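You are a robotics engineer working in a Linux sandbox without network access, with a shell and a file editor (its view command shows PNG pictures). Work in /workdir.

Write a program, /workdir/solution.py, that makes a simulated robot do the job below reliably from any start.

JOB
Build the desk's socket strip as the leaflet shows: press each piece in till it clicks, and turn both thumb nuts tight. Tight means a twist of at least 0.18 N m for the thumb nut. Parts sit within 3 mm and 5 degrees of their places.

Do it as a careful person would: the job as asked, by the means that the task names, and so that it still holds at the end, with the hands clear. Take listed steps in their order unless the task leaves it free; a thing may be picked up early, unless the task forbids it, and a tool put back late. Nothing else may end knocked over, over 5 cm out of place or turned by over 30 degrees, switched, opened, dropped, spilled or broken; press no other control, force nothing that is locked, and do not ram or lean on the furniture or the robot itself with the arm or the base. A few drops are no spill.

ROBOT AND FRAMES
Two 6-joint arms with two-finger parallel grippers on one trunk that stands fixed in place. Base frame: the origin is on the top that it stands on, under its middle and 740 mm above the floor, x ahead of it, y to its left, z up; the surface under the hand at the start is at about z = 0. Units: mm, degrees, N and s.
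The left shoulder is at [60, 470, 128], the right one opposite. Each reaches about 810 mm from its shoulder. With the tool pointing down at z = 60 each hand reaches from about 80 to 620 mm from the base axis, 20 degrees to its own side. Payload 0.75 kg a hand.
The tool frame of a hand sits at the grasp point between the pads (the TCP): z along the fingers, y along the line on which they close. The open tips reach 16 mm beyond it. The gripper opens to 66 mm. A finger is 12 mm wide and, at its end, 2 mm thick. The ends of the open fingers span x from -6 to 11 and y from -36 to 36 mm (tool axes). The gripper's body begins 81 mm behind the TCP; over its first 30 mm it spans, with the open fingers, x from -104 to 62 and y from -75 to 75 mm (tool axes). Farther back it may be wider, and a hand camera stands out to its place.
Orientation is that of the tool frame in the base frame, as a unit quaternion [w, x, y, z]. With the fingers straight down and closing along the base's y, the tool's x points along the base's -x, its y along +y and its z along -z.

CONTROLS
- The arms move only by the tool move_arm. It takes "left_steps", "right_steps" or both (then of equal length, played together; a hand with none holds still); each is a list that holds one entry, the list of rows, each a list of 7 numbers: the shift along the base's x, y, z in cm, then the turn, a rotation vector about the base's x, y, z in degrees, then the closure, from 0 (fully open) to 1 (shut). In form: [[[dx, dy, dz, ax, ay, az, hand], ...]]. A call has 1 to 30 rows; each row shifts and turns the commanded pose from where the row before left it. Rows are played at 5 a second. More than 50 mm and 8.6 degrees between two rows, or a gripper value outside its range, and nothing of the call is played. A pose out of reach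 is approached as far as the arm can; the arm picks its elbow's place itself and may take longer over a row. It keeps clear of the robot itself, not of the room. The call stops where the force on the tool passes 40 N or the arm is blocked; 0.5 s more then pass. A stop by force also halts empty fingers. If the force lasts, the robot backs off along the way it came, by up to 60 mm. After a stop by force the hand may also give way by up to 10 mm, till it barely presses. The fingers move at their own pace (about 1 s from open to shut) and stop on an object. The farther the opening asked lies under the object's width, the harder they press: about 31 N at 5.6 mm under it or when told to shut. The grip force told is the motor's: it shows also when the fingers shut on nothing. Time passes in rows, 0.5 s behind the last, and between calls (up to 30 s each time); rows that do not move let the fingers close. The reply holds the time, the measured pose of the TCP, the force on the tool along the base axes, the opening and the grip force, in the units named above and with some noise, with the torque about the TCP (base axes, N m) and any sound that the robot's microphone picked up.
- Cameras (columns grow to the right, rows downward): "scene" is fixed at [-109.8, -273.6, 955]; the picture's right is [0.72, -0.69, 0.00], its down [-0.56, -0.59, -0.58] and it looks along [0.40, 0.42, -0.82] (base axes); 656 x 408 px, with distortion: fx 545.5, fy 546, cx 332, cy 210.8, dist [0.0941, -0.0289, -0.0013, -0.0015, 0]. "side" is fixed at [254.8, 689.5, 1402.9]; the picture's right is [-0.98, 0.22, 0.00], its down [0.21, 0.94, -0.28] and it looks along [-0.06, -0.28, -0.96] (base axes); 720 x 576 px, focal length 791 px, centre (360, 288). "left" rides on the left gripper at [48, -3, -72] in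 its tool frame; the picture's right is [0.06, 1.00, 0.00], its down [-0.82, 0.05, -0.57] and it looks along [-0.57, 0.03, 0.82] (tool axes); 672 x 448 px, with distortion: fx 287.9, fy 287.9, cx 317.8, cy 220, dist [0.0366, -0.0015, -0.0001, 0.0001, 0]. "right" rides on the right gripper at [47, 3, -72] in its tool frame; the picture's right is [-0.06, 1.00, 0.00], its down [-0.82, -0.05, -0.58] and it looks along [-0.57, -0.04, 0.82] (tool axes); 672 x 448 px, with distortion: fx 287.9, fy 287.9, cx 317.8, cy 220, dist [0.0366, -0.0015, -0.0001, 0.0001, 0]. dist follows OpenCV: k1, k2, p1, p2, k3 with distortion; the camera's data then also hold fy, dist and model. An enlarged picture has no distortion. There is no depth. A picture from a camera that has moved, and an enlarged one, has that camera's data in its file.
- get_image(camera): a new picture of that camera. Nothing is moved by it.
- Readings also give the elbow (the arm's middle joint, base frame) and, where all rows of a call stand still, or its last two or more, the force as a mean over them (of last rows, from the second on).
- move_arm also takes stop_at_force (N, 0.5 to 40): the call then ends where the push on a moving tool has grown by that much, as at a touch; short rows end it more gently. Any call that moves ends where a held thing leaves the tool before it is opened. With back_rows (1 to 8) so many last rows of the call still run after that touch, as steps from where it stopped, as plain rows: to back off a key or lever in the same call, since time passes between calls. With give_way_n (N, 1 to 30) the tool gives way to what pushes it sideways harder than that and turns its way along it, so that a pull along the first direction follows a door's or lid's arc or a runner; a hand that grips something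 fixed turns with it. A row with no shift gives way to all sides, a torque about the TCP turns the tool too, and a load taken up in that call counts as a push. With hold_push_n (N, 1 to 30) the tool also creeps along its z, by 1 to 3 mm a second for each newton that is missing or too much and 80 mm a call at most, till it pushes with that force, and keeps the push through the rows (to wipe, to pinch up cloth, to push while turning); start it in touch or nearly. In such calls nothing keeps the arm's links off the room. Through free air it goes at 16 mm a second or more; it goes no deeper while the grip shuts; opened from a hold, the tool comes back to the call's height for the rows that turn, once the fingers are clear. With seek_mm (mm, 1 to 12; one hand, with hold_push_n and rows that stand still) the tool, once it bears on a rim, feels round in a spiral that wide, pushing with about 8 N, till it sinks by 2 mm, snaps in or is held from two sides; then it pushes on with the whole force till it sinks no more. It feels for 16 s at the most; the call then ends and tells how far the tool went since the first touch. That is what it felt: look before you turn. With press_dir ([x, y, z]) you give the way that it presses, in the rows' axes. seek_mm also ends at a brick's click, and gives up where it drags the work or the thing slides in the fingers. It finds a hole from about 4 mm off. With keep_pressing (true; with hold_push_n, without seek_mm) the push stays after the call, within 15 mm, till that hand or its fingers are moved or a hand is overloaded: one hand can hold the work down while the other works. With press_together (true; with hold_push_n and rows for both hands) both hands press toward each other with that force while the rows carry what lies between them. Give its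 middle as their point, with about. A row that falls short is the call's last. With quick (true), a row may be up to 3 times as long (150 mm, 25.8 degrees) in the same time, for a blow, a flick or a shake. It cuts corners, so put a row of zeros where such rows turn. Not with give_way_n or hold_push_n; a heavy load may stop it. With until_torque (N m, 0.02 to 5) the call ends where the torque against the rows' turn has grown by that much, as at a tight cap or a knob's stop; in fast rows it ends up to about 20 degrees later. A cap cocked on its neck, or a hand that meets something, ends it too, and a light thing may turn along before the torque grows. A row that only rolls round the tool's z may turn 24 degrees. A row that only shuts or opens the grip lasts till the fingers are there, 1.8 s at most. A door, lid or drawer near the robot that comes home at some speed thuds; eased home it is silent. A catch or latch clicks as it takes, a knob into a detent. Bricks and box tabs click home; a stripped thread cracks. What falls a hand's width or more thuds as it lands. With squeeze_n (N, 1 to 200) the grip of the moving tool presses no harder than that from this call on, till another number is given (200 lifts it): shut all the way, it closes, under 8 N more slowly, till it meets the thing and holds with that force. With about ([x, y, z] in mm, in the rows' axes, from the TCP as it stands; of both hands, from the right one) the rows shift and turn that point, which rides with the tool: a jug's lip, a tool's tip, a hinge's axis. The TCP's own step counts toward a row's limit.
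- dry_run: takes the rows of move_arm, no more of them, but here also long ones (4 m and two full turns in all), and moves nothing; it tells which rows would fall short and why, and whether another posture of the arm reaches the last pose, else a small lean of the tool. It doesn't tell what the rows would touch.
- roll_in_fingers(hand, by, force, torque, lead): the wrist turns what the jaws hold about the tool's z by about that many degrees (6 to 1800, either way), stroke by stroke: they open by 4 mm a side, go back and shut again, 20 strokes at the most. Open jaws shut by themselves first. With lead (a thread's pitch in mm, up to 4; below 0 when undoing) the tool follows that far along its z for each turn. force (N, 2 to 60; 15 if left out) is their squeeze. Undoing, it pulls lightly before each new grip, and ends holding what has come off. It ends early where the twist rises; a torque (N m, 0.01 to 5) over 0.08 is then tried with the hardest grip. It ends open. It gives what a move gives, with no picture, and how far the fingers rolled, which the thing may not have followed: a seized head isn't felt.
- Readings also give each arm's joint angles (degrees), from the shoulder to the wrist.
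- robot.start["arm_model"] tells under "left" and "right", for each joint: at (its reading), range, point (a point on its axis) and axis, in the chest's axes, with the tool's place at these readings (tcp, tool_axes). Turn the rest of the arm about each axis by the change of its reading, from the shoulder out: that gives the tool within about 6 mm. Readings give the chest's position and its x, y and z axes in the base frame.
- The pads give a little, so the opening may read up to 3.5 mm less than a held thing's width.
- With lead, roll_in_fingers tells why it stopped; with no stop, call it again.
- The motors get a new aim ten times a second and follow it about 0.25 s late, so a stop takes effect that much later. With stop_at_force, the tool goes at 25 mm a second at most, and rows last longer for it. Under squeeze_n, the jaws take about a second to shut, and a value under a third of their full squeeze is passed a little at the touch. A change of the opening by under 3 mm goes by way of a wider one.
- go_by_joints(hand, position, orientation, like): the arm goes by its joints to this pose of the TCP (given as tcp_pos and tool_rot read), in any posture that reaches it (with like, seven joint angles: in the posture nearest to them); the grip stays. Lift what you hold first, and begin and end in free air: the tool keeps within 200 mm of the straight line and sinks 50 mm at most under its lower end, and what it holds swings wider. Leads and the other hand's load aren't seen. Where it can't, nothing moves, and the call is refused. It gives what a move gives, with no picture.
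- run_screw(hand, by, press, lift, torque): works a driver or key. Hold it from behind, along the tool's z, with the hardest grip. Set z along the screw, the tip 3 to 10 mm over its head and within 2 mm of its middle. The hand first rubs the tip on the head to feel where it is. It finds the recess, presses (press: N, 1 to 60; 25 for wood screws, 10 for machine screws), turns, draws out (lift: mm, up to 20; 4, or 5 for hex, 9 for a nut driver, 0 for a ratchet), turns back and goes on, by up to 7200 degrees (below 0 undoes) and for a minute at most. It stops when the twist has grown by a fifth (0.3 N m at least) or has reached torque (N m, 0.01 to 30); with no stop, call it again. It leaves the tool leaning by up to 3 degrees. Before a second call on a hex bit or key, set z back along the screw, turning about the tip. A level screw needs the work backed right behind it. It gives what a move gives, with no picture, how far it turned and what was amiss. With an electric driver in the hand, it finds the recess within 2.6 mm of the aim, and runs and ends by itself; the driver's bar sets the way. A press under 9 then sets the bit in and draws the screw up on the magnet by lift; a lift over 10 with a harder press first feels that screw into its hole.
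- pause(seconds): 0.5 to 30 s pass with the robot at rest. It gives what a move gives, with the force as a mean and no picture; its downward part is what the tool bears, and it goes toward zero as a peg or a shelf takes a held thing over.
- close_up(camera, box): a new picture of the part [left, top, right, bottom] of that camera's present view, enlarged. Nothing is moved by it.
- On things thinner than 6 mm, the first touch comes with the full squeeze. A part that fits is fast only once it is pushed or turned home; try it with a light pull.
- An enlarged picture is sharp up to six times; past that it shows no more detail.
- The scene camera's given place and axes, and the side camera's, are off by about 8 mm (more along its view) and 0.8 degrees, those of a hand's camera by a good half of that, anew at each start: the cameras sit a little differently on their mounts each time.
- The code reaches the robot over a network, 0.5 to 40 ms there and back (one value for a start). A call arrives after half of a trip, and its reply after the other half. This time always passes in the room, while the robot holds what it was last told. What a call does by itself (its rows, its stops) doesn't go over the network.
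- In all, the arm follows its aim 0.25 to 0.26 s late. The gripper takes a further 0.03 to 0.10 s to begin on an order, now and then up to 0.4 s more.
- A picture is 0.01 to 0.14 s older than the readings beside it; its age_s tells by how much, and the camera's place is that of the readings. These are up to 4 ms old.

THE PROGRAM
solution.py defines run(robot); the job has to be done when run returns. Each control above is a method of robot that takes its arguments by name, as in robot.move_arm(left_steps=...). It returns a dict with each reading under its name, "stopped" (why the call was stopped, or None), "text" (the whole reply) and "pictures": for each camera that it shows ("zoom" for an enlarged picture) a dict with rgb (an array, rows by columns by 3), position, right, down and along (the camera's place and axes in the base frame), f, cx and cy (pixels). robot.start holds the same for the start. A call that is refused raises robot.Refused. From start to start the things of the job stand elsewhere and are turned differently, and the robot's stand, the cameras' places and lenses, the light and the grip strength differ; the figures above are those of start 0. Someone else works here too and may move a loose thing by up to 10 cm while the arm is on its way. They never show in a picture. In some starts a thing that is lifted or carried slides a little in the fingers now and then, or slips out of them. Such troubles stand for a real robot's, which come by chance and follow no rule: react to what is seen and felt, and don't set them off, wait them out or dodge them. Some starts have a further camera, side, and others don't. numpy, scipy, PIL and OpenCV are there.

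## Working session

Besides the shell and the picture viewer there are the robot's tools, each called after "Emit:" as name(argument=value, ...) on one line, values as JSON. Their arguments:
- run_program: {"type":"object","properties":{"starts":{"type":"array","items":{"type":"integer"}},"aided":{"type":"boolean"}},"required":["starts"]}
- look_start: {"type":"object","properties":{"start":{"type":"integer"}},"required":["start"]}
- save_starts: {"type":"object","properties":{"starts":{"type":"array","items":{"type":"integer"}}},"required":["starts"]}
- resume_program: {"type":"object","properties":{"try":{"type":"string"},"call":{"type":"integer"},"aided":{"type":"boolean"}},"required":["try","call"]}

Start 0 reads:
t: 0.0
left_tcp_pos: [328.1, 432.8, 316.2]
left_tool_rot: [-0.004, 0.001, 1.0, 0.0]
left_contact_force: [0.0, 0.7, -0.1]
left_wrist_torque: [-0.01, 0.03, -0.01]
left_finger_gap: 66.2
left_finger_force: 0.1
left_joint angles: [7.9, -14.3, 0.0, 88.3, 0.1, 106.4, 7.7]
left_elbow: [42.8, 474.1, 431.1]
right_tcp_pos: [289.8, 8.6, 213.7]
right_tool_rot: [-0.003, -0.001, 1.0, -0.006]
right_contact_force: [-0.9, -0.9, -0.4]
right_wrist_torque: [0.06, -0.02, -0.03]
right_finger_gap: 65.7
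right_finger_force: 0.0
right_joint angles: [64.3, 48.7, 0.0, 15.2, 0.1, 117.0, 64.3]
right_elbow: [174.9, -231.5, 282.6]
chest position: [0.2, 0.1, 127.9]
chest axes: [[1.0, 0.0, 0.0], [0.0, 1.0, 0.0], [0.0, 0.0, 1.0]]
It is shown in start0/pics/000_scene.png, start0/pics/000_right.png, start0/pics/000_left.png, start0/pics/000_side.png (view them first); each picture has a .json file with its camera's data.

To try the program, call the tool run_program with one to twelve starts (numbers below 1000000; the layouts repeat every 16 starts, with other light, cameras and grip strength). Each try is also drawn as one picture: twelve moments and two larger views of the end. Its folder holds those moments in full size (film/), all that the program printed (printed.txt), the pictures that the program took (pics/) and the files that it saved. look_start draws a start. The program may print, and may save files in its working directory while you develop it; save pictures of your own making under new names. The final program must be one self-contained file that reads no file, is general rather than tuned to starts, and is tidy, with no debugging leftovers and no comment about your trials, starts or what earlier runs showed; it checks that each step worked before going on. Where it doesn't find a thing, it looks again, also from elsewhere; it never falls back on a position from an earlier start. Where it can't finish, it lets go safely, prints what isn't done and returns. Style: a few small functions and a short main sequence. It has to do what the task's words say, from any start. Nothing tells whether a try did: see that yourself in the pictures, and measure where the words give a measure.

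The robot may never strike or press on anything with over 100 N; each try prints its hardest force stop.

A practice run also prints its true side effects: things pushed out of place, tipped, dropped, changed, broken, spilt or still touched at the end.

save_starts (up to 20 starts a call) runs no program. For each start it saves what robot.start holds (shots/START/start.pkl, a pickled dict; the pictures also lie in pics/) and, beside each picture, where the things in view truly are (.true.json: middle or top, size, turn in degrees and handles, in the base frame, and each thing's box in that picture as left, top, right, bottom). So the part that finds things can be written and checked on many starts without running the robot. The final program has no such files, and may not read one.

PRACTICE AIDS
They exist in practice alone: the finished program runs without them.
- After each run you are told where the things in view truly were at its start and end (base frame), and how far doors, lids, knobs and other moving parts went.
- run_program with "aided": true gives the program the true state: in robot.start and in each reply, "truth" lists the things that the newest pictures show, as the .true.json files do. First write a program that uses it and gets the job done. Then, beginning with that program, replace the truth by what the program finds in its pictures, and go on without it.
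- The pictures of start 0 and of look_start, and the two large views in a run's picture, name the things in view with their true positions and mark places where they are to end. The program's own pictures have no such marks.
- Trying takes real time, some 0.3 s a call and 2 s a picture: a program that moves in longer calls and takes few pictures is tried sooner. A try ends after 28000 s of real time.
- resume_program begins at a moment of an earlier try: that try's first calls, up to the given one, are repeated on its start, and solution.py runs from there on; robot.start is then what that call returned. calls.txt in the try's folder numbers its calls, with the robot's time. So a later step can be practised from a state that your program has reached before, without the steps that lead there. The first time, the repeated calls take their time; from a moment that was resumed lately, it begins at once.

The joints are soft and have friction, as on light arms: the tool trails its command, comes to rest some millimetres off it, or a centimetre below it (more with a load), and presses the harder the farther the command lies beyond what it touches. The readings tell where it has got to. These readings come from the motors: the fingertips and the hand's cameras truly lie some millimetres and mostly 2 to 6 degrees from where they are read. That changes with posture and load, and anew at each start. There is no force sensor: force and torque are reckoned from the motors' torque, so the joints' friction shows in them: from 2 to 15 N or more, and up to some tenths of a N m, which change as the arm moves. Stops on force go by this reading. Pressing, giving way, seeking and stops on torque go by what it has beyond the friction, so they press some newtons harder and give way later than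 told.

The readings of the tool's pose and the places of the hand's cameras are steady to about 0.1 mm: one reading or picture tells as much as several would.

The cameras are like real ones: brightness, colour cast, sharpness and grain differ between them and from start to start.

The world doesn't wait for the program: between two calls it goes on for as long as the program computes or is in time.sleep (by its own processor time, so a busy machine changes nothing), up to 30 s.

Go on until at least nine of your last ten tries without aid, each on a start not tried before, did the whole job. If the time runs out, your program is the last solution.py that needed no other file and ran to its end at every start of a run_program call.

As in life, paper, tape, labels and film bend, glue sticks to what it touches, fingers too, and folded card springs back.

```bash
cd /workdir; ls -laR . | head -60; cat start0/pics/*.json; nproc; free -g; python3 -c "import cv2, scipy, numpy; print(cv2.__version__, scipy.__version__, numpy.__version__)"; pip list 2>/dev/null
```

```text
.:
total 16
drwxr-xr-x  4 agent agent 4096 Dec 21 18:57 .
drwxr-xr-x 22 root  root  4096 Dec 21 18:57 ..
drwxr-xr-x  2 agent agent 4096 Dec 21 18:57 pics
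drwxr-xr-x  3 agent agent 4096 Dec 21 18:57 start0

./pics:
total 8
drwxr-xr-x 2 agent agent 4096 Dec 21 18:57 .
drwxr-xr-x 4 agent agent 4096 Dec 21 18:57 ..

./start0:
total 12
drwxr-xr-x 3 agent agent 4096 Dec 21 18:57 .
drwxr-xr-x 4 agent agent 4096 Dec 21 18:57 ..
drwxr-xr-x 2 agent agent 4096 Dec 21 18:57 pics

./start0/pics:
total 1632
drwxr-xr-x 2 agent agent   4096 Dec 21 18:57 .
drwxr-xr-x 3 agent agent   4096 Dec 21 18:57 ..
-rw-r--r-- 1 agent agent    274 Jan  1  1970 000_left.json
-rw-r--r-- 1 agent agent 332942 Jan  1  1970 000_left.png
-rw-r--r-- 1 agent agent    273 Jan  1  1970 000_right.json
-rw-r--r-- 1 agent agent 333733 Jan  1  1970 000_right.png
-rw-r--r-- 1 agent agent    272 Jan  1  1970 000_scene.json
-rw-r--r-- 1 agent agent 358168 Jan  1  1970 000_scene.png
-rw-r--r-- 1 agent agent    196 Jan  1  1970 000_side.json
-rw-r--r-- 1 agent agent 610580 Jan  1  1970 000_side.png
{"position": [280.6, 430.3, 388.7], "right": [-0.058, 0.9983, -0.0003], "down": [0.8208, 0.0478, 0.5691], "along": [0.5682, 0.0327, -0.8223], "f": 287.9, "cx": 317.8, "cy": 220.0, "fy": 287.9, "dist": [0.0366, -0.0015, -0.0001, 0.0001, 0], "model": "radial", "age_s": 0.113}{"position": [242.7, 12.6, 284.8], "right": [0.058, 0.9982, -0.0133], "down": [0.8204, -0.0401, 0.5704], "along": [0.5688, -0.044, -0.8213], "f": 287.9, "cx": 317.8, "cy": 220.0, "fy": 287.9, "dist": [0.0366, -0.0015, -0.0001, 0.0001, 0], "model": "radial", "age_s": 0.111}{"position": [-109.8, -273.6, 955.0], "right": [0.723, -0.6909, 0.0], "down": [-0.5637, -0.59, -0.578], "along": [0.3993, 0.4179, -0.816], "f": 545.5, "cx": 332.0, "cy": 210.8, "fy": 546.0, "dist": [0.0941, -0.0289, -0.0013, -0.0015, 0], "model": "radial", "age_s": 0.104}{"position": [254.8, 689.5, 1402.9], "right": [-0.9765, 0.2155, 0.0],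 "down": [0.2066, 0.9361, -0.2846], "along": [-0.0613, -0.2779, -0.9587], "f": 791.3, "cx": 360.0, "cy": 288.0, "age_s": 0.118}2
               total        used        free      shared  buff/cache   available
Mem:               3           0           3           0           0           3
Swap:              0           0           0
4.12.0 1.16.1 2.3.5
```

View /workdir/start0/pics/000_scene.png

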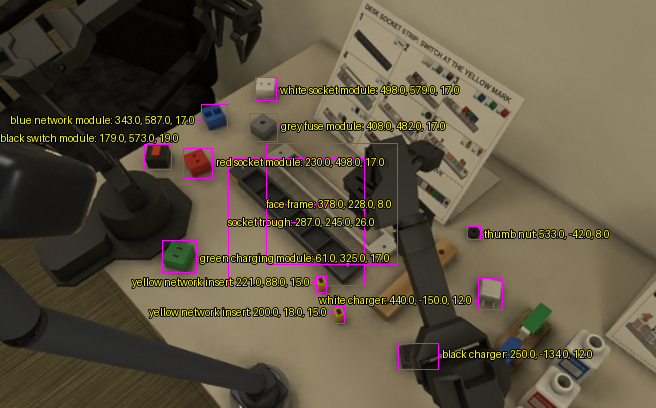

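View /workdir/start0/pics/000_right.png

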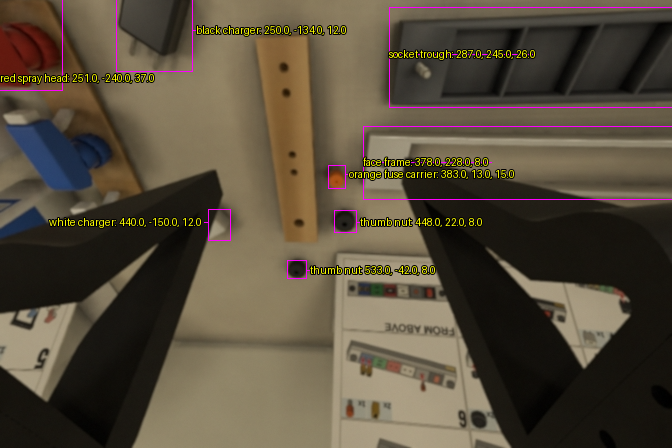

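View /workdir/start0/pics/000_left.png

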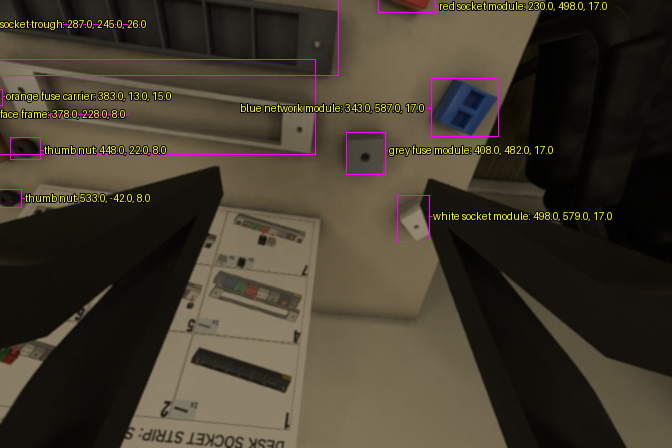

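View /workdir/start0/pics/000_side.png

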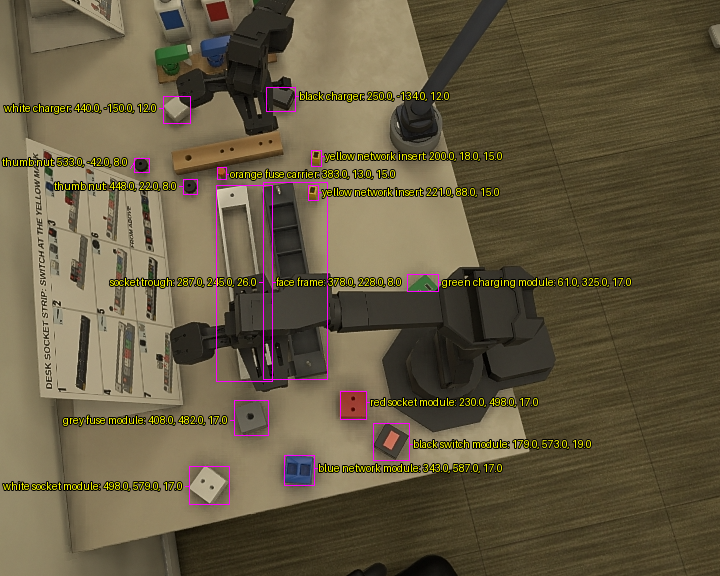

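Emit:
save_starts(starts=[0,1,2,3,4,5,6,7,8,9,10,11,12,13,14,15])

```text
shots/0: start.pkl, pics/000_scene.true.json, pics/000_right.true.json, pics/000_left.true.json, pics/000_side.true.json
start 1: the simulator could not run this start; take another
shots/2: start.pkl, pics/000_scene.true.json, pics/000_right.true.json, pics/000_left.true.json, pics/000_side.true.json
shots/3: start.pkl, pics/000_scene.true.json, pics/000_right.true.json, pics/000_left.true.json, pics/000_side.true.json
shots/4: start.pkl, pics/000_scene.true.json, pics/000_right.true.json, pics/000_left.true.json, pics/000_side.true.json
shots/5: start.pkl, pics/000_scene.true.json, pics/000_right.true.json, pics/000_left.true.json, pics/000_side.true.json
shots/6: start.pkl, pics/000_scene.true.json, pics/000_right.true.json, pics/000_left.true.json, pics/000_side.true.json
shots/7: start.pkl, pics/000_scene.true.json, pics/000_right.true.json, pics/000_left.true.json, pics/000_side.true.json
shots/8: start.pkl, pics/000_scene.true.json, pics/000_right.true.json, pics/000_left.true.json, pics/000_side.true.json
shots/9: start.pkl, pics/000_scene.true.json, pics/000_right.true.json, pics/000_left.true.json, pics/000_side.true.json
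shots/10: start.pkl, pics/000_scene.true.json, pics/000_right.true.json, pics/000_left.true.json, pics/000_side.true.json
shots/11: start.pkl, pics/000_scene.true.json, pics/000_right.true.json, pics/000_left.true.json, pics/000_side.true.json
shots/12: start.pkl, pics/000_scene.true.json, pics/000_right.true.json, pics/000_left.true.json, pics/000_side.true.json
shots/13: start.pkl, pics/000_scene.true.json, pics/000_right.true.json, pics/000_left.true.json, pics/000_side.true.json
shots/14: start.pkl, pics/000_scene.true.json, pics/000_right.true.json, pics/000_left.true.json, pics/000_side.true.json
start 15: the simulator could not run this start; take another
```

```bash
cd /workdir; ls -R . | head -60
```

```text
.:
pics
shots
start0

./pics:

./shots:
0
10
11
12
13
14
2
3
4
5
6
7
8
9

./shots/0:
pics
start.pkl

./shots/0/pics:
000_left.json
000_left.png
000_left.true.json
000_right.json
000_right.png
000_right.true.json
000_scene.json
000_scene.png
000_scene.true.json
000_side.json
000_side.png
000_side.true.json

./shots/10:
pics
start.pkl

./shots/10/pics:
000_left.json
000_left.png
000_left.true.json
000_right.json
000_right.png
000_right.true.json
000_scene.json
000_scene.png
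000_scene.true.json
000_side.json
000_side.png
000_side.true.json

./shots/11:
```

```bash
cd /workdir; cat shots/0/pics/000_side.true.json; echo; python3 -c "
import pickle
s=pickle.load(open('shots/0/start.pkl','rb'))
for k,v in s.items():
    if k=='pictures':
        for c,p in v.items(): print(c,{a:(b.shape if a=='rgb' else b) for a,b in p.items()})
    else: print(k,':',v)
"; ls shots/*/pics | grep -c side.png
```

```text
{"time_s": 0.0, "things": [{"name": "socket trough", "centre": [287.0, 245.0, 26.0], "size": [370.0, 58.0, 52.0], "yaw": -91.0, "tilt": 0, "foot_top_z": [0.0, 52.0], "box": [263, 182, 327, 379]}, {"name": "face frame", "centre": [378.0, 228.0, 8.0], "size": [370.0, 58.0, 16.0], "yaw": -92.0, "tilt": 0, "foot_top_z": [0.0, 16.0], "box": [216, 185, 272, 381]}, {"name": "black switch module", "centre": [179.0, 573.0, 19.0], "size": [45.0, 45.0, 38.0], "yaw": 138.0, "tilt": 0, "foot_top_z": [0.0, 38.0], "box": [373, 423, 409, 460]}, {"name": "grey fuse module", "centre": [408.0, 482.0, 17.0], "size": [45.0, 45.0, 34.0], "yaw": -84.0, "tilt": 0, "foot_top_z": [0.0, 34.0], "box": [234, 400, 268, 435]}, {"name": "white socket module", "centre": [498.0, 579.0, 17.0], "size": [45.0, 45.0, 34.0], "yaw": -47.0, "tilt": 0, "foot_top_z": [0.0, 34.0], "box": [189, 466, 229, 504]}, {"name": "red socket module", "centre": [230.0, 498.0, 17.0], "size": [45.0, 45.0, 34.0], "yaw": 77.0, "tilt": 0, "foot_top_z": [0.0, 34.0], "box": [340, 391, 366, 419]}, {"name": "green charging module", "centre": [61.0, 325.0, 17.0], "size": [45.0, 45.0, 34.0], "yaw": -61.0, "tilt": 0, "foot_top_z": [0.0, 34.0], "box": [407, 274, 438, 291]}, {"name": "blue network module", "centre": [343.0, 587.0, 17.0], "size": [45.0, 45.0, 34.0], "yaw": -17.0, "tilt": 0, "foot_top_z": [0.0, 34.0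], "box": [284, 455, 314, 485]}, {"name": "thumb nut", "centre": [533.0, -42.0, 8.0], "size": [26.0, 26.0, 16.0], "yaw": -21.0, "tilt": 0, "foot_top_z": [0.0, 16.0], "box": [134, 158, 149, 172]}, {"name": "yellow network insert", "centre": [200.0, 18.0, 15.0], "size": [15.0, 17.0, 30.0], "yaw": -21.0, "tilt": 0, "foot_top_z": [0.0, 30.0], "box": [311, 150, 321, 166]}, {"name": "thumb nut", "centre": [448.0, 22.0, 8.0], "size": [26.0, 26.0, 16.0], "yaw": -4.0, "tilt": 0, "foot_top_z": [0.0, 16.0], "box": [183, 179, 197, 194]}, {"name": "yellow network insert", "centre": [221.0, 88.0, 15.0], "size": [15.0, 17.0, 30.0], "yaw": -22.0, "tilt": 0, "foot_top_z": [0.0, 30.0], "box": [308, 185, 318, 200]}, {"name": "white charger", "centre": [440.0, -150.0, 12.0], "size": [37.0, 24.0, 56.0], "yaw": 120.0, "tilt": 90, "foot_top_z": [0.0, 24.0], "box": [163, 96, 190, 123]}, {"name": "black charger", "centre": [250.0, -134.0, 12.0], "size": [37.0, 24.0, 66.0], "yaw": -126.0, "tilt": 90, "foot_top_z": [0.0, 24.0], "box": [266, 87, 295, 111]}, {"name": "orange fuse carrier", "centre": [383.0, 13.0, 15.0], "size": [16.0, 16.0, 30.0], "yaw": 100.0, "tilt": 0, "foot_top_z": [0.0, 30.0], "box": [217, 167, 226, 179]}, {"name": "red spray head", "centre": [251.0, -240.0, 37.0], "size": [34.0, 74.0, 58.0], "yaw": -90.0, "tilt": 0, "foot_top_z": [8.0, 66.0]}]}
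stopped : None
text : t: 0.0
left_tcp_pos: [328.1, 432.8, 316.2]
left_tool_rot: [-0.004, 0.001, 1.0, 0.0]
left_contact_force: [0.0, 0.7, -0.1]
left_wrist_torque: [-0.01, 0.03, -0.01]
left_finger_gap: 66.2
left_finger_force: 0.1
left_joint angles: [7.9, -14.3, 0.0, 88.3, 0.1, 106.4, 7.7]
left_elbow: [42.8, 474.1, 431.1]
right_tcp_pos: [289.8, 8.6, 213.7]
right_tool_rot: [-0.003, -0.001, 1.0, -0.006]
right_contact_force: [-0.9, -0.9, -0.4]
right_wrist_torque: [0.06, -0.02, -0.03]
right_finger_gap: 65.7
right_finger_force: 0.0
right_joint angles: [64.3, 48.7, 0.0, 15.2, 0.1, 117.0, 64.3]
right_elbow: [174.9, -231.5, 282.6]
chest position: [0.2, 0.1, 127.9]
chest axes: [[1.0, 0.0, 0.0], [0.0, 1.0, 0.0], [0.0, 0.0, 1.0]]
t : 0.0
left_tcp_pos : [328.1, 432.8, 316.2]
left_tool_rot : [-0.004, 0.001, 1.0, 0.0]
left_contact_force : [0.0, 0.7, -0.1]
left_wrist_torque : [-0.01, 0.03, -0.01]
left_finger_gap : 66.2
left_finger_force : 0.1
left_joint angles : [7.9, -14.3, 0.0, 88.3, 0.1, 106.4, 7.7]
left_elbow : [42.8, 474.1, 431.1]
right_tcp_pos : [289.8, 8.6, 213.7]
right_tool_rot : [-0.003, -0.001, 1.0, -0.006]
right_contact_force : [-0.9, -0.9, -0.4]
right_wrist_torque : [0.06, -0.02, -0.03]
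right_finger_gap : 65.7
right_finger_force : 0.0
right_joint angles : [64.3, 48.7, 0.0, 15.2, 0.1, 117.0, 64.3]
right_elbow : [174.9, -231.5, 282.6]
chest position : [0.2, 0.1, 127.9]
chest axes : [[1.0, 0.0, 0.0], [0.0, 1.0, 0.0], [0.0, 0.0, 1.0]]
scene {'position': array([-109.8, -273.6,  955. ]), 'right': array([ 0.723 , -0.6909,  0.    ]), 'down': array([-0.5637, -0.59  , -0.578 ]), 'along': array([ 0.3993,  0.4179, -0.816 ]), 'f': 545.5, 'cx': 332.0, 'cy': 210.8, 'fy': 546.0, 'dist': array([ 0.0941, -0.0289, -0.0013, -0.0015,  0.    ]), 'model': 'radial', 'age_s': 0.104, 'rgb': (408, 656, 3)}
right {'position': array([242.7,  12.6, 284.8]), 'right': array([ 0.058 ,  0.9982, -0.0133]), 'down': array([ 0.8204, -0.0401,  0.5704]), 'along': array([ 0.5688, -0.044 , -0.8213]), 'f': 287.9, 'cx': 317.8, 'cy': 220.0, 'fy': 287.9, 'dist': array([ 0.0366, -0.0015, -0.0001,  0.0001,  0.    ]), 'model': 'radial', 'age_s': 0.111, 'rgb': (448, 672, 3)}
left {'position': array([280.6, 430.3, 388.7]), 'right': array([-5.800e-02,  9.983e-01, -3.000e-04]), 'down': array([0.8208, 0.0478, 0.5691]), 'along': array([ 0.5682,  0.0327, -0.8223]), 'f': 287.9, 'cx': 317.8, 'cy': 220.0, 'fy': 287.9, 'dist': array([ 0.0366, -0.0015, -0.0001,  0.0001,  0.    ]), 'model': 'radial', 'age_s': 0.113, 'rgb': (448, 672, 3)}
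side {'position': array([ 254.8,  689.5, 1402.9]), 'right': array([-0.9765,  0.2155,  0.    ]), 'down': array([ 0.2066,  0.9361, -0.2846]), 'along': array([-0.0613, -0.2779, -0.9587]), 'f': 791.3, 'cx': 360.0, 'cy': 288.0, 'age_s': 0.118, 'rgb': (576, 720, 3)}
arm_model : {'left': {'at': [7.86, -14.28, 0.0, 88.29, 0.09, 106.45, 7.72], 'range': [[-175.0, 175.0], [-104.0, 70.0], [0.0, 0.0], [2.0, 178.0], [-175.0, 175.0], [-105.0, 126.0], [-175.0, 175.0]], 'point': [[60.0, 470.0, -48.0], [60.0, 470.0, 0.0], [60.0, 470.0, 0.0], [43.9, 472.2, 305.5], [234.3, 445.9, 360.5], [329.6, 432.8, 388.1], [328.7, 432.8, 283.3]], 'axis': [[0.0, 0.0, -1.0], [0.1367, 0.9906, 0.0], [0.0, 0.0, 0.0], [0.1367, 0.9906, 0.0], [-0.9523, 0.1314, -0.2754], [0.1371, 0.9906, -0.0015], [0.0082, 0.0003, 1.0]], 'slides': [False, False, False, False, False, False, False], 'tcp': [328.0, 432.7, 188.3], 'tool_axes': [[-1.0, 0.0021, 0.0074], [0.0021, 1.0, -0.0004], [-0.0074, -0.0003, -1.0]]}, 'right': {'at': [64.33, 48.71, 0.0, 15.16, 0.07, 116.97, 64.25], 'range': [[-175.0, 175.0], [-104.0, 70.0], [0.0, 0.0], [2.0, 178.0], [-175.0, 175.0], [-105.0, 126.0], [-175.0, 175.0]], 'point': [[60.0, -470.0, -48.0], [60.0, -470.0, 0.0], [60.0, -470.0, 0.0], [174.7, -231.4, 153.3], [252.4, -69.6, 241.4], [291.3, 11.3, 285.4], [290.6, 10.0, 180.7]], 'axis': [[0.0, 0.0, 1.0], [-0.9013, 0.4332, 0.0], [0.0, 0.0, 0.0], [-0.9013, 0.4332, 0.0], [0.3889, 0.8092, 0.4405], [-0.9015, 0.4327, 0.0011], [-0.0074, -0.0127, -0.9999]], 'slides': [False, False, False, False, False, False, False], 'tcp': [289.9, 8.8, 85.7], 'tool_axes': [[-1.0, -0.0011, 0.0066], [-0.0012, 0.9999, -0.0127], [-0.0066, -0.0127, -0.9999]]}}
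14
```

```bash
cd /workdir; mkdir -p v; python3 -c "
import cv2, numpy as np
S=[0,2,3,4,5,6,7,8,9,10,11,12,13,14]
for k in range(0,14,6):
    ims=[cv2.resize(cv2.imread(f'shots/{s}/pics/000_scene.png'),(656,408)) for s in S[k:k+6]]
    for im,s in zip(ims,S[k:k+6]): cv2.putText(im,str(s),(5,25),0,0.8,(0,255,255),2)
    while len(ims)<6: ims.append(np.zeros_like(ims[0]))
    cv2.imwrite(f'v/scene{k}.png',np.vstack([np.hstack(ims[i:i+2]) for i in (0,2,4)]))
    ims=[cv2.resize(cv2.imread(f'shots/{s}/pics/000_side.png'),(720,576)) for s in S[k:k+6]]
    for im,s in zip(ims,S[k:k+6]): cv2.putText(im,str(s),(5,25),0,0.8,(0,255,255),2)
    while len(ims)<6: ims.append(np.zeros_like(ims[0]))
    cv2.imwrite(f'v/side{k}.png',np.vstack([np.hstack(ims[i:i+3]) for i in (0,3)]))
"
```

```text
(no output)
```

View /workdir/v/scene0.png

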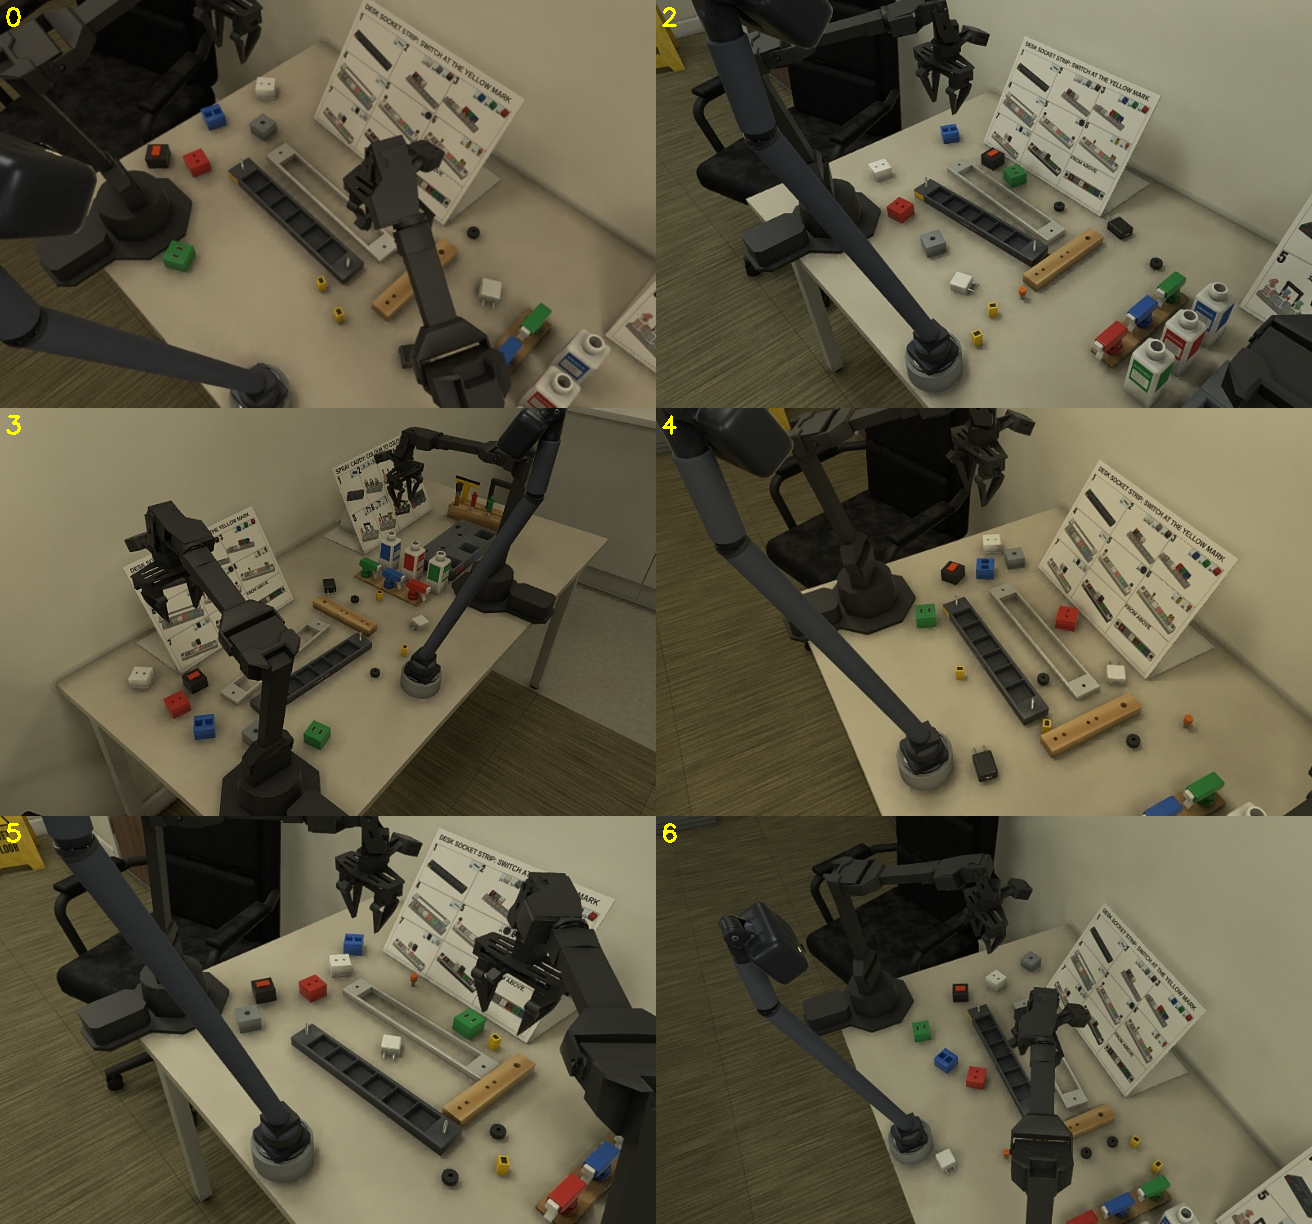

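View /workdir/v/side0.png

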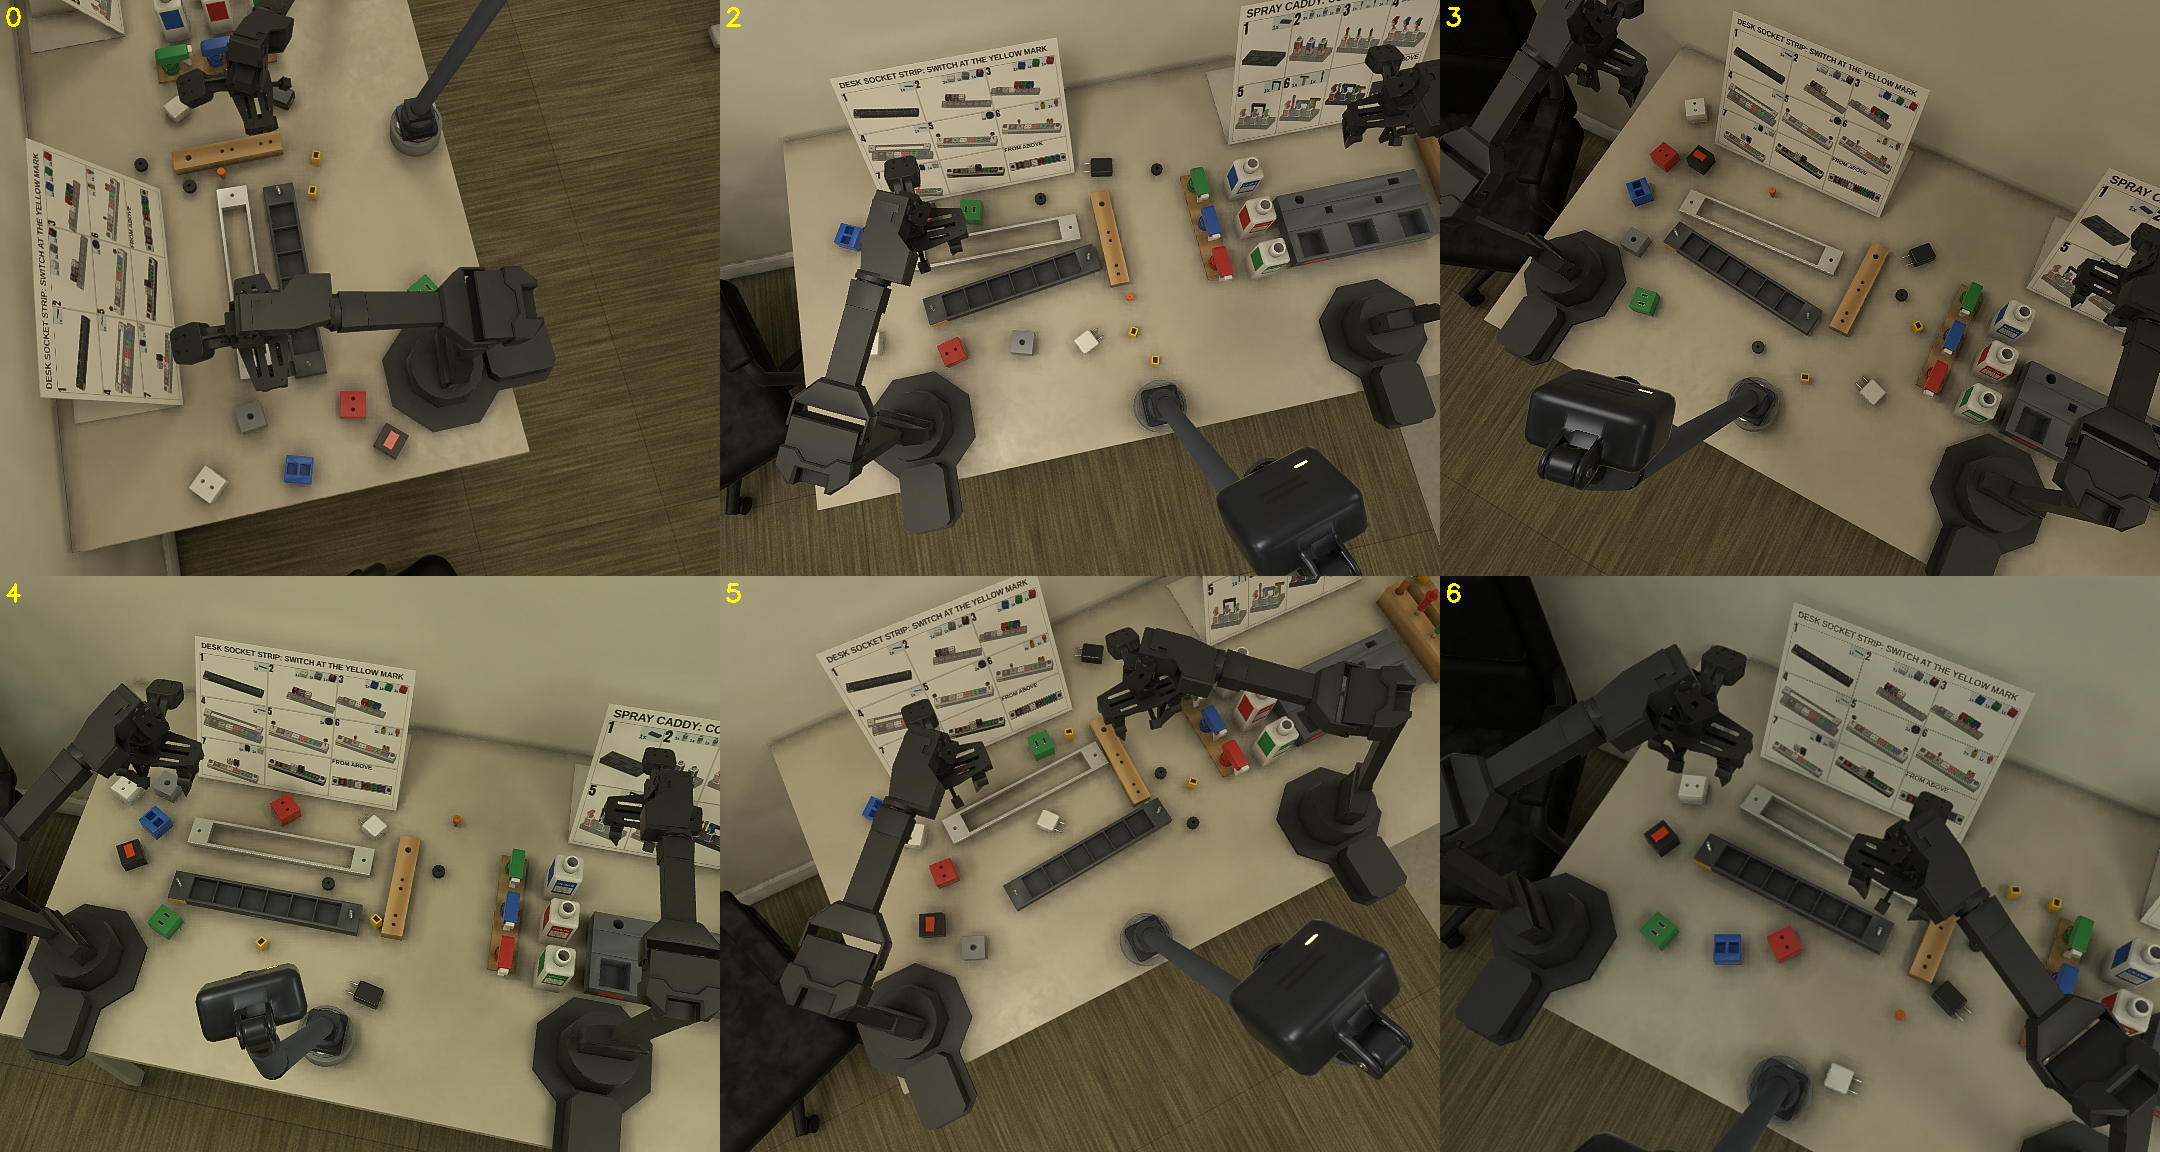

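```bash
cd /workdir; cat > solution.py <<'EOF'
import numpy as np, cv2
def run(robot):
    k=0
    for box in ([190,55,420,240],[195,70,275,130],[265,75,345,135],[335,90,415,150],[192,115,272,175],[262,120,342,180],[330,135,410,195],[192,155,272,215],[260,165,340,225],[325,175,405,235]):
        r=robot.close_up(camera='side',box=box)
        p=r['pictures']['zoom']
        print({a:(b.shape if a=='rgb' else b) for a,b in p.items()})
        cv2.imwrite(f'leaf{k}.png',p['rgb'][:,:,::-1]); k+=1
    print(r['text'])
EOF
python3 - <<'EOF'
import json,glob,pickle
for s in [0,2,3,4,5,6,7,8,9,10,11,12,13,14]:
    T={}
    for f in glob.glob(f'shots/{s}/pics/*.true.json'):
        for t in json.load(open(f))['things']:
            T[(t['name'],tuple(t['centre']))]=t
    st=pickle.load(open(f'shots/{s}/start.pkl','rb'))
    print(s, st['left_tcp_pos'], st['right_tcp_pos'], st['arm_model']['left']['point'][0], st['chest position'])
    print('   ','; '.join(f"{k[0].replace(' module','').replace('network ','').replace('socket ','')} {int(k[1][0])},{int(k[1][1])},{int(k[1][2])} y{int(t['yaw'])}"+(f" t{t['tilt']}" if t['tilt'] else '') for k,t in sorted(T.items()) if 'spray' not in k[0] and 'bottle' not in k[0]))
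EOF
```

```text
0 [328.1, 432.8, 316.2] [289.8, 8.6, 213.7] [60.0, 470.0, -48.0] [0.2, 0.1, 127.9]
    black charger 250,-134,12 y-126 t90; black switch 179,573,19 y138; blue network 343,587,17 y-17; face frame 378,228,8 y-92; green charging 61,325,17 y-61; grey fuse 408,482,17 y-84; orange fuse carrier 383,13,15 y100; red socket 230,498,17 y77; trough 287,245,26 y-91; thumb nut 448,22,8 y-4; thumb nut 533,-42,8 y-21; white charger 440,-150,12 y120 t90; white socket 498,579,17 y-47; yellow insert 200,18,15 y-21; yellow insert 221,88,15 y-22
2 [315.0, 346.8, 277.0] [396.0, -470.1, 204.5] [60.0, 470.0, -48.0] [0.1, -0.0, 128.0]
    black charger 531,10,12 y-10 t90; black switch 489,390,19 y95; blue network 479,560,17 y153; face frame 407,264,8 y-91; green charging 482,298,17 y-14; grey fuse 180,241,17 y163; orange fuse carrier 228,8,15 y69; red socket 190,383,17 y-76; trough 306,240,26 y-83; thumb nut 485,146,8 y55; thumb nut 500,-118,8 y-29; white charger 160,106,12 y-155 t90; white socket 241,546,17 y-12; yellow insert 90,-12,15 y-105; yellow insert 156,17,15 y57
3 [330.7, 427.4, 330.3] [396.1, -471.0, 204.5] [60.0, 470.0, -48.0] [-0.1, 0.1, 128.2]
    black charger 437,-159,12 y49 t90; black switch 426,373,19 y171; blue network 293,451,17 y-130; face frame 334,169,8 y-87; green charging 81,303,17 y-79; grey fuse 186,393,17 y-93; orange fuse carrier 428,189,15 y16; red socket 395,449,17 y77; trough 222,153,26 y-96; thumb nut 106,49,8 y141; thumb nut 342,-164,8 y84; white charger 132,-187,12 y-18 t90; white socket 535,451,17 y-144; yellow insert 93,-65,15 y22; yellow insert 291,-220,15 y144
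4 [280.1, 311.1, 329.9] [395.7, -469.7, 205.0] [60.0, 470.0, -48.0] [-0.1, 0.0, 127.9]
    black charger 93,-50,12 y-12 t90; black switch 276,452,19 y-57; blue network 355,428,17 y-121; face frame 355,170,8 y-90; green charging 153,345,17 y-112; grey fuse 440,427,17 y73; orange fuse carrier 476,-164,15 y43; red socket 434,179,17 y45; trough 230,170,26 y-90; thumb nut 294,60,8 y11; thumb nut 362,-146,8 y41; white charger 437,3,12 y-34 t90; white socket 418,507,17 y155; yellow insert 147,155,15 y-121; yellow insert 233,-46,15 y-35
5 [361.5, 210.6, 216.7] [329.4, -131.1, 216.7] [60.0, 470.0, -48.0] [0.0, 0.0, 128.0]
    black charger 631,-188,12 y-35 t90; black switch 213,366,19 y68; blue network 484,376,17 y132; face frame 390,79,8 y-87; green charging 470,6,17 y-2; grey fuse 135,308,17 y-113; orange fuse carrier 493,183,15 y32; red socket 300,303,17 y176; trough 209,21,26 y95; thumb nut 173,-204,8 y108; thumb nut 301,-197,8 y-11; white charger 302,60,12 y128 t90; white socket 402,330,17 y-33; yellow insert 249,-244,15 y136; yellow insert 467,-60,15 y164
6 [317.4, 273.3, 306.7] [288.9, -31.4, 215.4] [60.0, 470.0, -48.0] [-0.0, -0.0, 128.0]
    black charger 248,-195,12 y157 t90; black switch 293,388,19 y-113; blue network 163,180,17 y116; face frame 426,106,8 y84; green charging 140,301,17 y-103; grey fuse 539,416,17 y-159; orange fuse carrier 189,-124,15 y175; red socket 213,98,17 y53; trough 305,130,26 y-92; thumb nut 360,-196,8 y-132; thumb nut 431,-198,8 y-169; white charger 58,-84,12 y-177 t90; white socket 407,388,17 y110; yellow insert 476,-222,15 y22; yellow insert 485,-293,15 y100
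7 [344.0, 493.5, 325.7] [290.0, 6.3, 216.7] [60.0, 470.0, -48.0] [0.2, -0.2, 128.0]
    black charger 505,-124,12 y-162 t90; black switch 511,557,19 y-27; blue network 340,554,17 y-95; face frame 454,231,8 y-83; green charging 212,217,17 y169; grey fuse 212,528,17 y-134; orange fuse carrier 206,-34,15 y114; red socket 524,472,17 y-155; trough 316,233,26 y-88; thumb nut 92,119,8 y102; thumb nut 202,146,8 y167; white charger 112,-85,12 y-140 t90; white socket 421,483,17 y-146; yellow insert 331,-141,15 y-52; yellow insert 459,19,15 y-91
8 [351.4, 385.6, 315.8] [396.3, -469.2, 204.9] [60.0, 470.0, -48.0] [-0.1, -0.2, 128.0]
    black charger 118,-243,12 y-160 t90; black switch 480,314,19 y-158; blue network 294,414,17 y139; face frame 384,129,8 y-86; green charging 419,403,17 y163; grey fuse 99,310,17 y100; orange fuse carrier 418,-156,23 y-32 t8; red socket 217,499,17 y-164; trough 296,101,26 y-90; thumb nut 114,30,8 y-126; thumb nut 505,-164,8 y-151; white charger 359,-205,12 y-136 t90; white socket 613,409,17 y-28; yellow insert 173,-60,15 y173; yellow insert 466,166,15 y162
9 [364.3, 315.8, 277.2] [288.4, -27.5, 215.3] [60.0, 470.0, -48.0] [0.0, -0.1, 128.1]
    black charger 301,-227,12 y3 t90; black switch 164,98,19 y-90; blue network 277,446,17 y34; face frame 397,102,8 y-87; green charging 488,482,17 y-94; grey fuse 318,353,17 y17; orange fuse carrier 348,-275,15 y-22; red socket 108,305,17 y51; trough 308,97,26 y-92; thumb nut 96,-28,8 y-143; thumb nut 568,-164,8 y147; white charger 202,-232,12 y-73 t90; white socket 370,450,17 y178; yellow insert 461,-27,15 y-78; yellow insert 498,11,15 y45
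10 [318.0, 272.2, 256.2] [345.0, -80.3, 215.4] [60.0, 470.0, -48.0] [0.0, -0.0, 128.0]
    black charger 564,-248,12 y111 t90; black switch 252,311,19 y-43; blue network 137,330,17 y-123; face frame 410,127,8 y-111; green charging 382,391,17 y-13; grey fuse 527,373,17 y105; orange fuse carrier 493,-85,15 y-96; red socket 450,361,17 y-86; trough 177,72,26 y118; thumb nut 140,-153,8 y153; thumb nut 405,-217,8 y-166; white charger 323,-270,12 y32 t90; white socket 623,430,17 y-124; yellow insert 349,-180,15 y167; yellow insert 507,-128,15 y-73
11 [401.8, 440.0, 260.5] [395.9, -469.9, 205.0] [60.0, 470.0, -48.0] [0.0, -0.1, 127.9]
    black charger 159,211,12 y141 t90; black switch 469,581,19 y160; blue network 232,557,17 y-71; face frame 405,220,8 y-90; green charging 487,363,17 y-177; grey fuse 460,476,17 y-107; orange fuse carrier 295,-115,15 y45; red socket 205,439,17 y-13; trough 276,184,26 y-89; thumb nut 341,188,8 y-64; thumb nut 353,-130,8 y140; white charger 480,181,12 y163 t90; white socket 318,471,17 y-18; yellow insert 164,34,15 y-47; yellow insert 480,-80,15 y-174
12 [296.3, 358.9, 255.7] [395.9, -470.0, 204.5] [60.0, 470.0, -48.0] [-0.1, -0.0, 128.0]
    black charger 440,-61,12 y102 t90; black switch 404,473,19 y-80; blue network 430,274,17 y-37; face frame 172,132,8 y90; green charging 416,364,17 y-131; grey fuse 485,166,17 y-18; orange fuse carrier 271,34,15 y-162; red socket 82,291,17 y-8; trough 292,266,26 y-85; thumb nut 285,-262,8 y43; thumb nut 318,-36,8 y-133; white charger 476,14,12 y151 t90; white socket 389,147,17 y73; yellow insert 186,-299,15 y-28; yellow insert 310,-99,15 y27
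13 [319.8, 270.4, 294.0] [285.6, -49.9, 216.1] [60.0, 470.0, -48.0] [0.0, -0.1, 128.1]
    black charger 308,-230,12 y-119 t90; black switch 478,292,19 y-76; blue network 434,424,17 y-126; face frame 403,129,8 y-91; green charging 482,125,17 y-101; grey fuse 577,387,17 y-46; orange fuse carrier 329,13,15 y-86; red socket 339,405,17 y-169; trough 176,131,26 y-75; thumb nut 115,-141,8 y-45; thumb nut 210,-104,8 y-114; white charger 561,-163,12 y-88 t90; white socket 321,198,17 y16; yellow insert 301,-28,15 y131; yellow insert 509,-68,15 y165
14 [344.0, 342.5, 275.6] [289.3, -14.8, 214.6] [60.0, 470.0, -48.0] [-0.1, -0.1, 127.9]
    black charger 527,-238,12 y-60 t90; black switch 486,361,19 y69; blue network 345,413,17 y-42; face frame 405,170,8 y-90; green charging 194,138,17 y-42; grey fuse 147,270,17 y95; orange fuse carrier 639,-83,15 y-139; red socket 264,392,17 y-22; trough 330,134,26 y92; thumb nut 184,-156,8 y125; thumb nut 543,-110,8 y150; white charger 164,29,12 y-125 t90; white socket 591,433,17 y5; yellow insert 357,-148,15 y-172; yellow insert 433,-167,15 y-60
```

Emit:
run_program(starts=[4])

```text
start 4: the program ran to its end; ended at 1 s after 10 calls; force stops 0; side effects: none; picture: runs/002_start4/film.png
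truly, at the start (base frame, mm): socket trough middle [230.0, 170.0, 26.0], turned -90.0 degrees; face frame middle [355.0, 170.0, 8.0], turned -90.0 degrees; black switch module middle [276.0, 452.0, 19.0], turned -57.0 degrees; grey fuse module middle [440.0, 427.0, 17.0], turned 73.0 degrees; white socket module middle [418.0, 507.0, 17.0], turned 155.0 degrees; red socket module middle [434.0, 179.0, 17.0], turned 45.0 degrees; green charging module middle [153.0, 345.0, 17.0], turned -112.0 degrees; blue network module middle [355.0, 428.0, 17.0], turned -121.0 degrees; thumb nut middle [294.0, 60.0, 8.0], turned 11.0 degrees; yellow network insert middle [233.0, -46.0, 15.0], turned -35.0 degrees; thumb nut middle [362.0, -146.0, 8.0], turned 41.0 degrees; yellow network insert middle [147.0, 155.0, 15.0], turned -121.0 degrees; white charger middle [437.0, 3.0, 12.0], turned -34.0 degrees; black charger middle [93.0, -50.0, 12.0], turned -12.0 degrees; orange fuse carrier middle [476.0, -164.0, 15.0], turned 43.0 degrees; blue label bottle middle [370.0, -378.0, 67.0], turned -90.0 degrees
truly, at the end (base frame, mm): socket trough middle [230.0, 170.0, 26.0], turned -90.0 degrees; face frame middle [355.0, 170.0, 8.0], turned -90.0 degrees; black switch module middle [276.0, 452.0, 19.0], turned -57.0 degrees; grey fuse module middle [440.0, 427.0, 17.0], turned 73.0 degrees; white socket module middle [418.0, 507.0, 17.0], turned 155.0 degrees; red socket module middle [434.0, 179.0, 17.0], turned 45.0 degrees; green charging module middle [153.0, 345.0, 17.0], turned -112.0 degrees; blue network module middle [355.0, 428.0, 17.0], turned -121.0 degrees; thumb nut middle [294.0, 60.0, 8.0], turned 11.0 degrees; yellow network insert middle [233.0, -46.0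, 15.0], turned -35.0 degrees; thumb nut middle [362.0, -146.0, 8.0], turned 41.0 degrees; yellow network insert middle [147.0, 155.0, 15.0], turned -121.0 degrees; white charger middle [437.0, 3.0, 12.0], turned -34.0 degrees; black charger middle [93.0, -50.0, 12.0], turned -12.0 degrees; orange fuse carrier middle [476.0, -164.0, 15.0], turned 43.0 degrees; blue label bottle middle [370.0, -378.0, 67.0], turned -90.0 degrees
.4236]), 'along': array([ 0.4152,  0.0839, -0.9059]), 'f': 2463.6, 'cx': 531.2, 'cy': 725.4, 'age_s': 0.022, 'rgb': (576, 720, 3)}
{'position': array([-310.6, -125.3, 1426.2]), 'right': array([ 0.1981, -0.9802,  0.    ]), 'down': array([-0.8879, -0.1795, -0.4236]), 'along': array([ 0.4152,  0.0839, -0.9059]), 'f': 7121.5, 'cx': 1485.0, 'cy': 1980.0, 'age_s': 0.046, 'rgb': (576, 720, 3)}
{'position': array([-310.6, -125.3, 1426.2]), 'right': array([ 0.1981, -0.9802,  0.    ]), 'down': array([-0.8879, -0.1795, -0.4236]), 'along': array([ 0.4152,  0.0839, -0.9059]), 'f': 7121.5, 'cx': 855.0, 'cy': 1935.0, 'age_s': 0.05, 'rgb': (576, 720, 3)}
{'position': array([-310.6, -125.3, 1426.2]), 'right': array([ 0.1981, -0.9802,  0.    ]), 'down': array([-0.8879, -0.1795, -0.4236]), 'along': array([ 0.4152,  0.0839, -0.9059]), 'f': 7121.5, 'cx': 225.0, 'cy': 1800.0, 'age_s': 0.053, 'rgb': (576, 720, 3)}
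{'position': array([-310.6, -125.3, 1426.2]), 'right': array([ 0.1981, -0.9802,  0.    ]), 'down': array([-0.8879, -0.1795, -0.4236]), 'along': array([ 0.4152,  0.0839, -0.9059]), 'f': 7121.5, 'cx': 1512.0, 'cy': 1575.0, 'age_s': 0.023, 'rgb': (576, 720, 3)}
{'position': array([-310.6, -125.3, 1426.2]), 'right': array([ 0.1981, -0.9802,  0.    ]), 'down': array([-0.8879, -0.1795, -0.4236]), 'along': array([ 0.4152,  0.0839, -0.9059]), 'f': 7121.5, 'cx': 882.0, 'cy': 1530.0, 'age_s': 0.05, 'rgb': (576, 720, 3)}
{'position': array([-310.6, -125.3, 1426.2]), 'right': array([ 0.1981, -0.9802,  0.    ]), 'down': array([-0.8879, -0.1795, -0.4236]), 'along': array([ 0.4152,  0.0839, -0.9059]), 'f': 7121.5, 'cx': 270.0, 'cy': 1395.0, 'age_s': 0.054, 'rgb': (576, 720, 3)}
{'position': array([-310.6, -125.3, 1426.2]), 'right': array([ 0.1981, -0.9802,  0.    ]), 'down': array([-0.8879, -0.1795, -0.4236]), 'along': array([ 0.4152,  0.0839, -0.9059]), 'f': 7121.5, 'cx': 1512.0, 'cy': 1215.0, 'age_s': 0.024, 'rgb': (576, 720, 3)}
{'position': array([-310.6, -125.3, 1426.2]), 'right': array([ 0.1981, -0.9802,  0.    ]), 'down': array([-0.8879, -0.1795, -0.4236]), 'along': array([ 0.4152,  0.0839, -0.9059]), 'f': 7121.5, 'cx': 900.0, 'cy': 1125.0, 'age_s': 0.028, 'rgb': (576, 720, 3)}
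{'position': array([-310.6, -125.3, 1426.2]), 'right': array([ 0.1981, -0.9802,  0.    ]), 'down': array([-0.8879, -0.1795, -0.4236]), 'along': array([ 0.4152,  0.0839, -0.9059]), 'f': 7121.5, 'cx': 315.0, 'cy': 1035.0, 'age_s': 0.041, 'rgb': (576, 720, 3)}
9.00 times; it has an f, cx and cy of its own
```

```bash
cd /workdir; ls -R runs | head -60; cd runs/002_start4; python3 -c "
import cv2,numpy as np,glob
fs=[glob.glob(f'**/leaf{k}.png',recursive=True)[0] for k in range(1,10)]
ims=[cv2.imread(f) for f in fs]
cv2.imwrite('/workdir/v/leaf.png',np.vstack([np.hstack(ims[i:i+3]) for i in (0,3,6)]))"
```

```text
runs:
002_start4

runs/002_start4:
calls.txt
film
film.png
leaf0.png
leaf1.png
leaf2.png
leaf3.png
leaf4.png
leaf5.png
leaf6.png
leaf7.png
leaf8.png
leaf9.png
pics
printed.txt
solution.py

runs/002_start4/film:
00_0s.png
01_0s.png
02_0s.png
03_0s.png
04_0s.png
05_0s.png
06_1s.png
07_1s.png
08_1s.png
09_1s.png
10_1s.png
11_1s.png

runs/002_start4/pics:
000_left.json
000_left.png
000_right.json
000_right.png
000_scene.json
000_scene.png
000_side.json
000_side.png
001_zoom.json
001_zoom.png
002_zoom.json
002_zoom.png
003_zoom.json
003_zoom.png
004_zoom.json
004_zoom.png
005_zoom.json
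005_zoom.png
006_zoom.json
006_zoom.png
007_zoom.json
007_zoom.png
008_zoom.json
008_zoom.png
```

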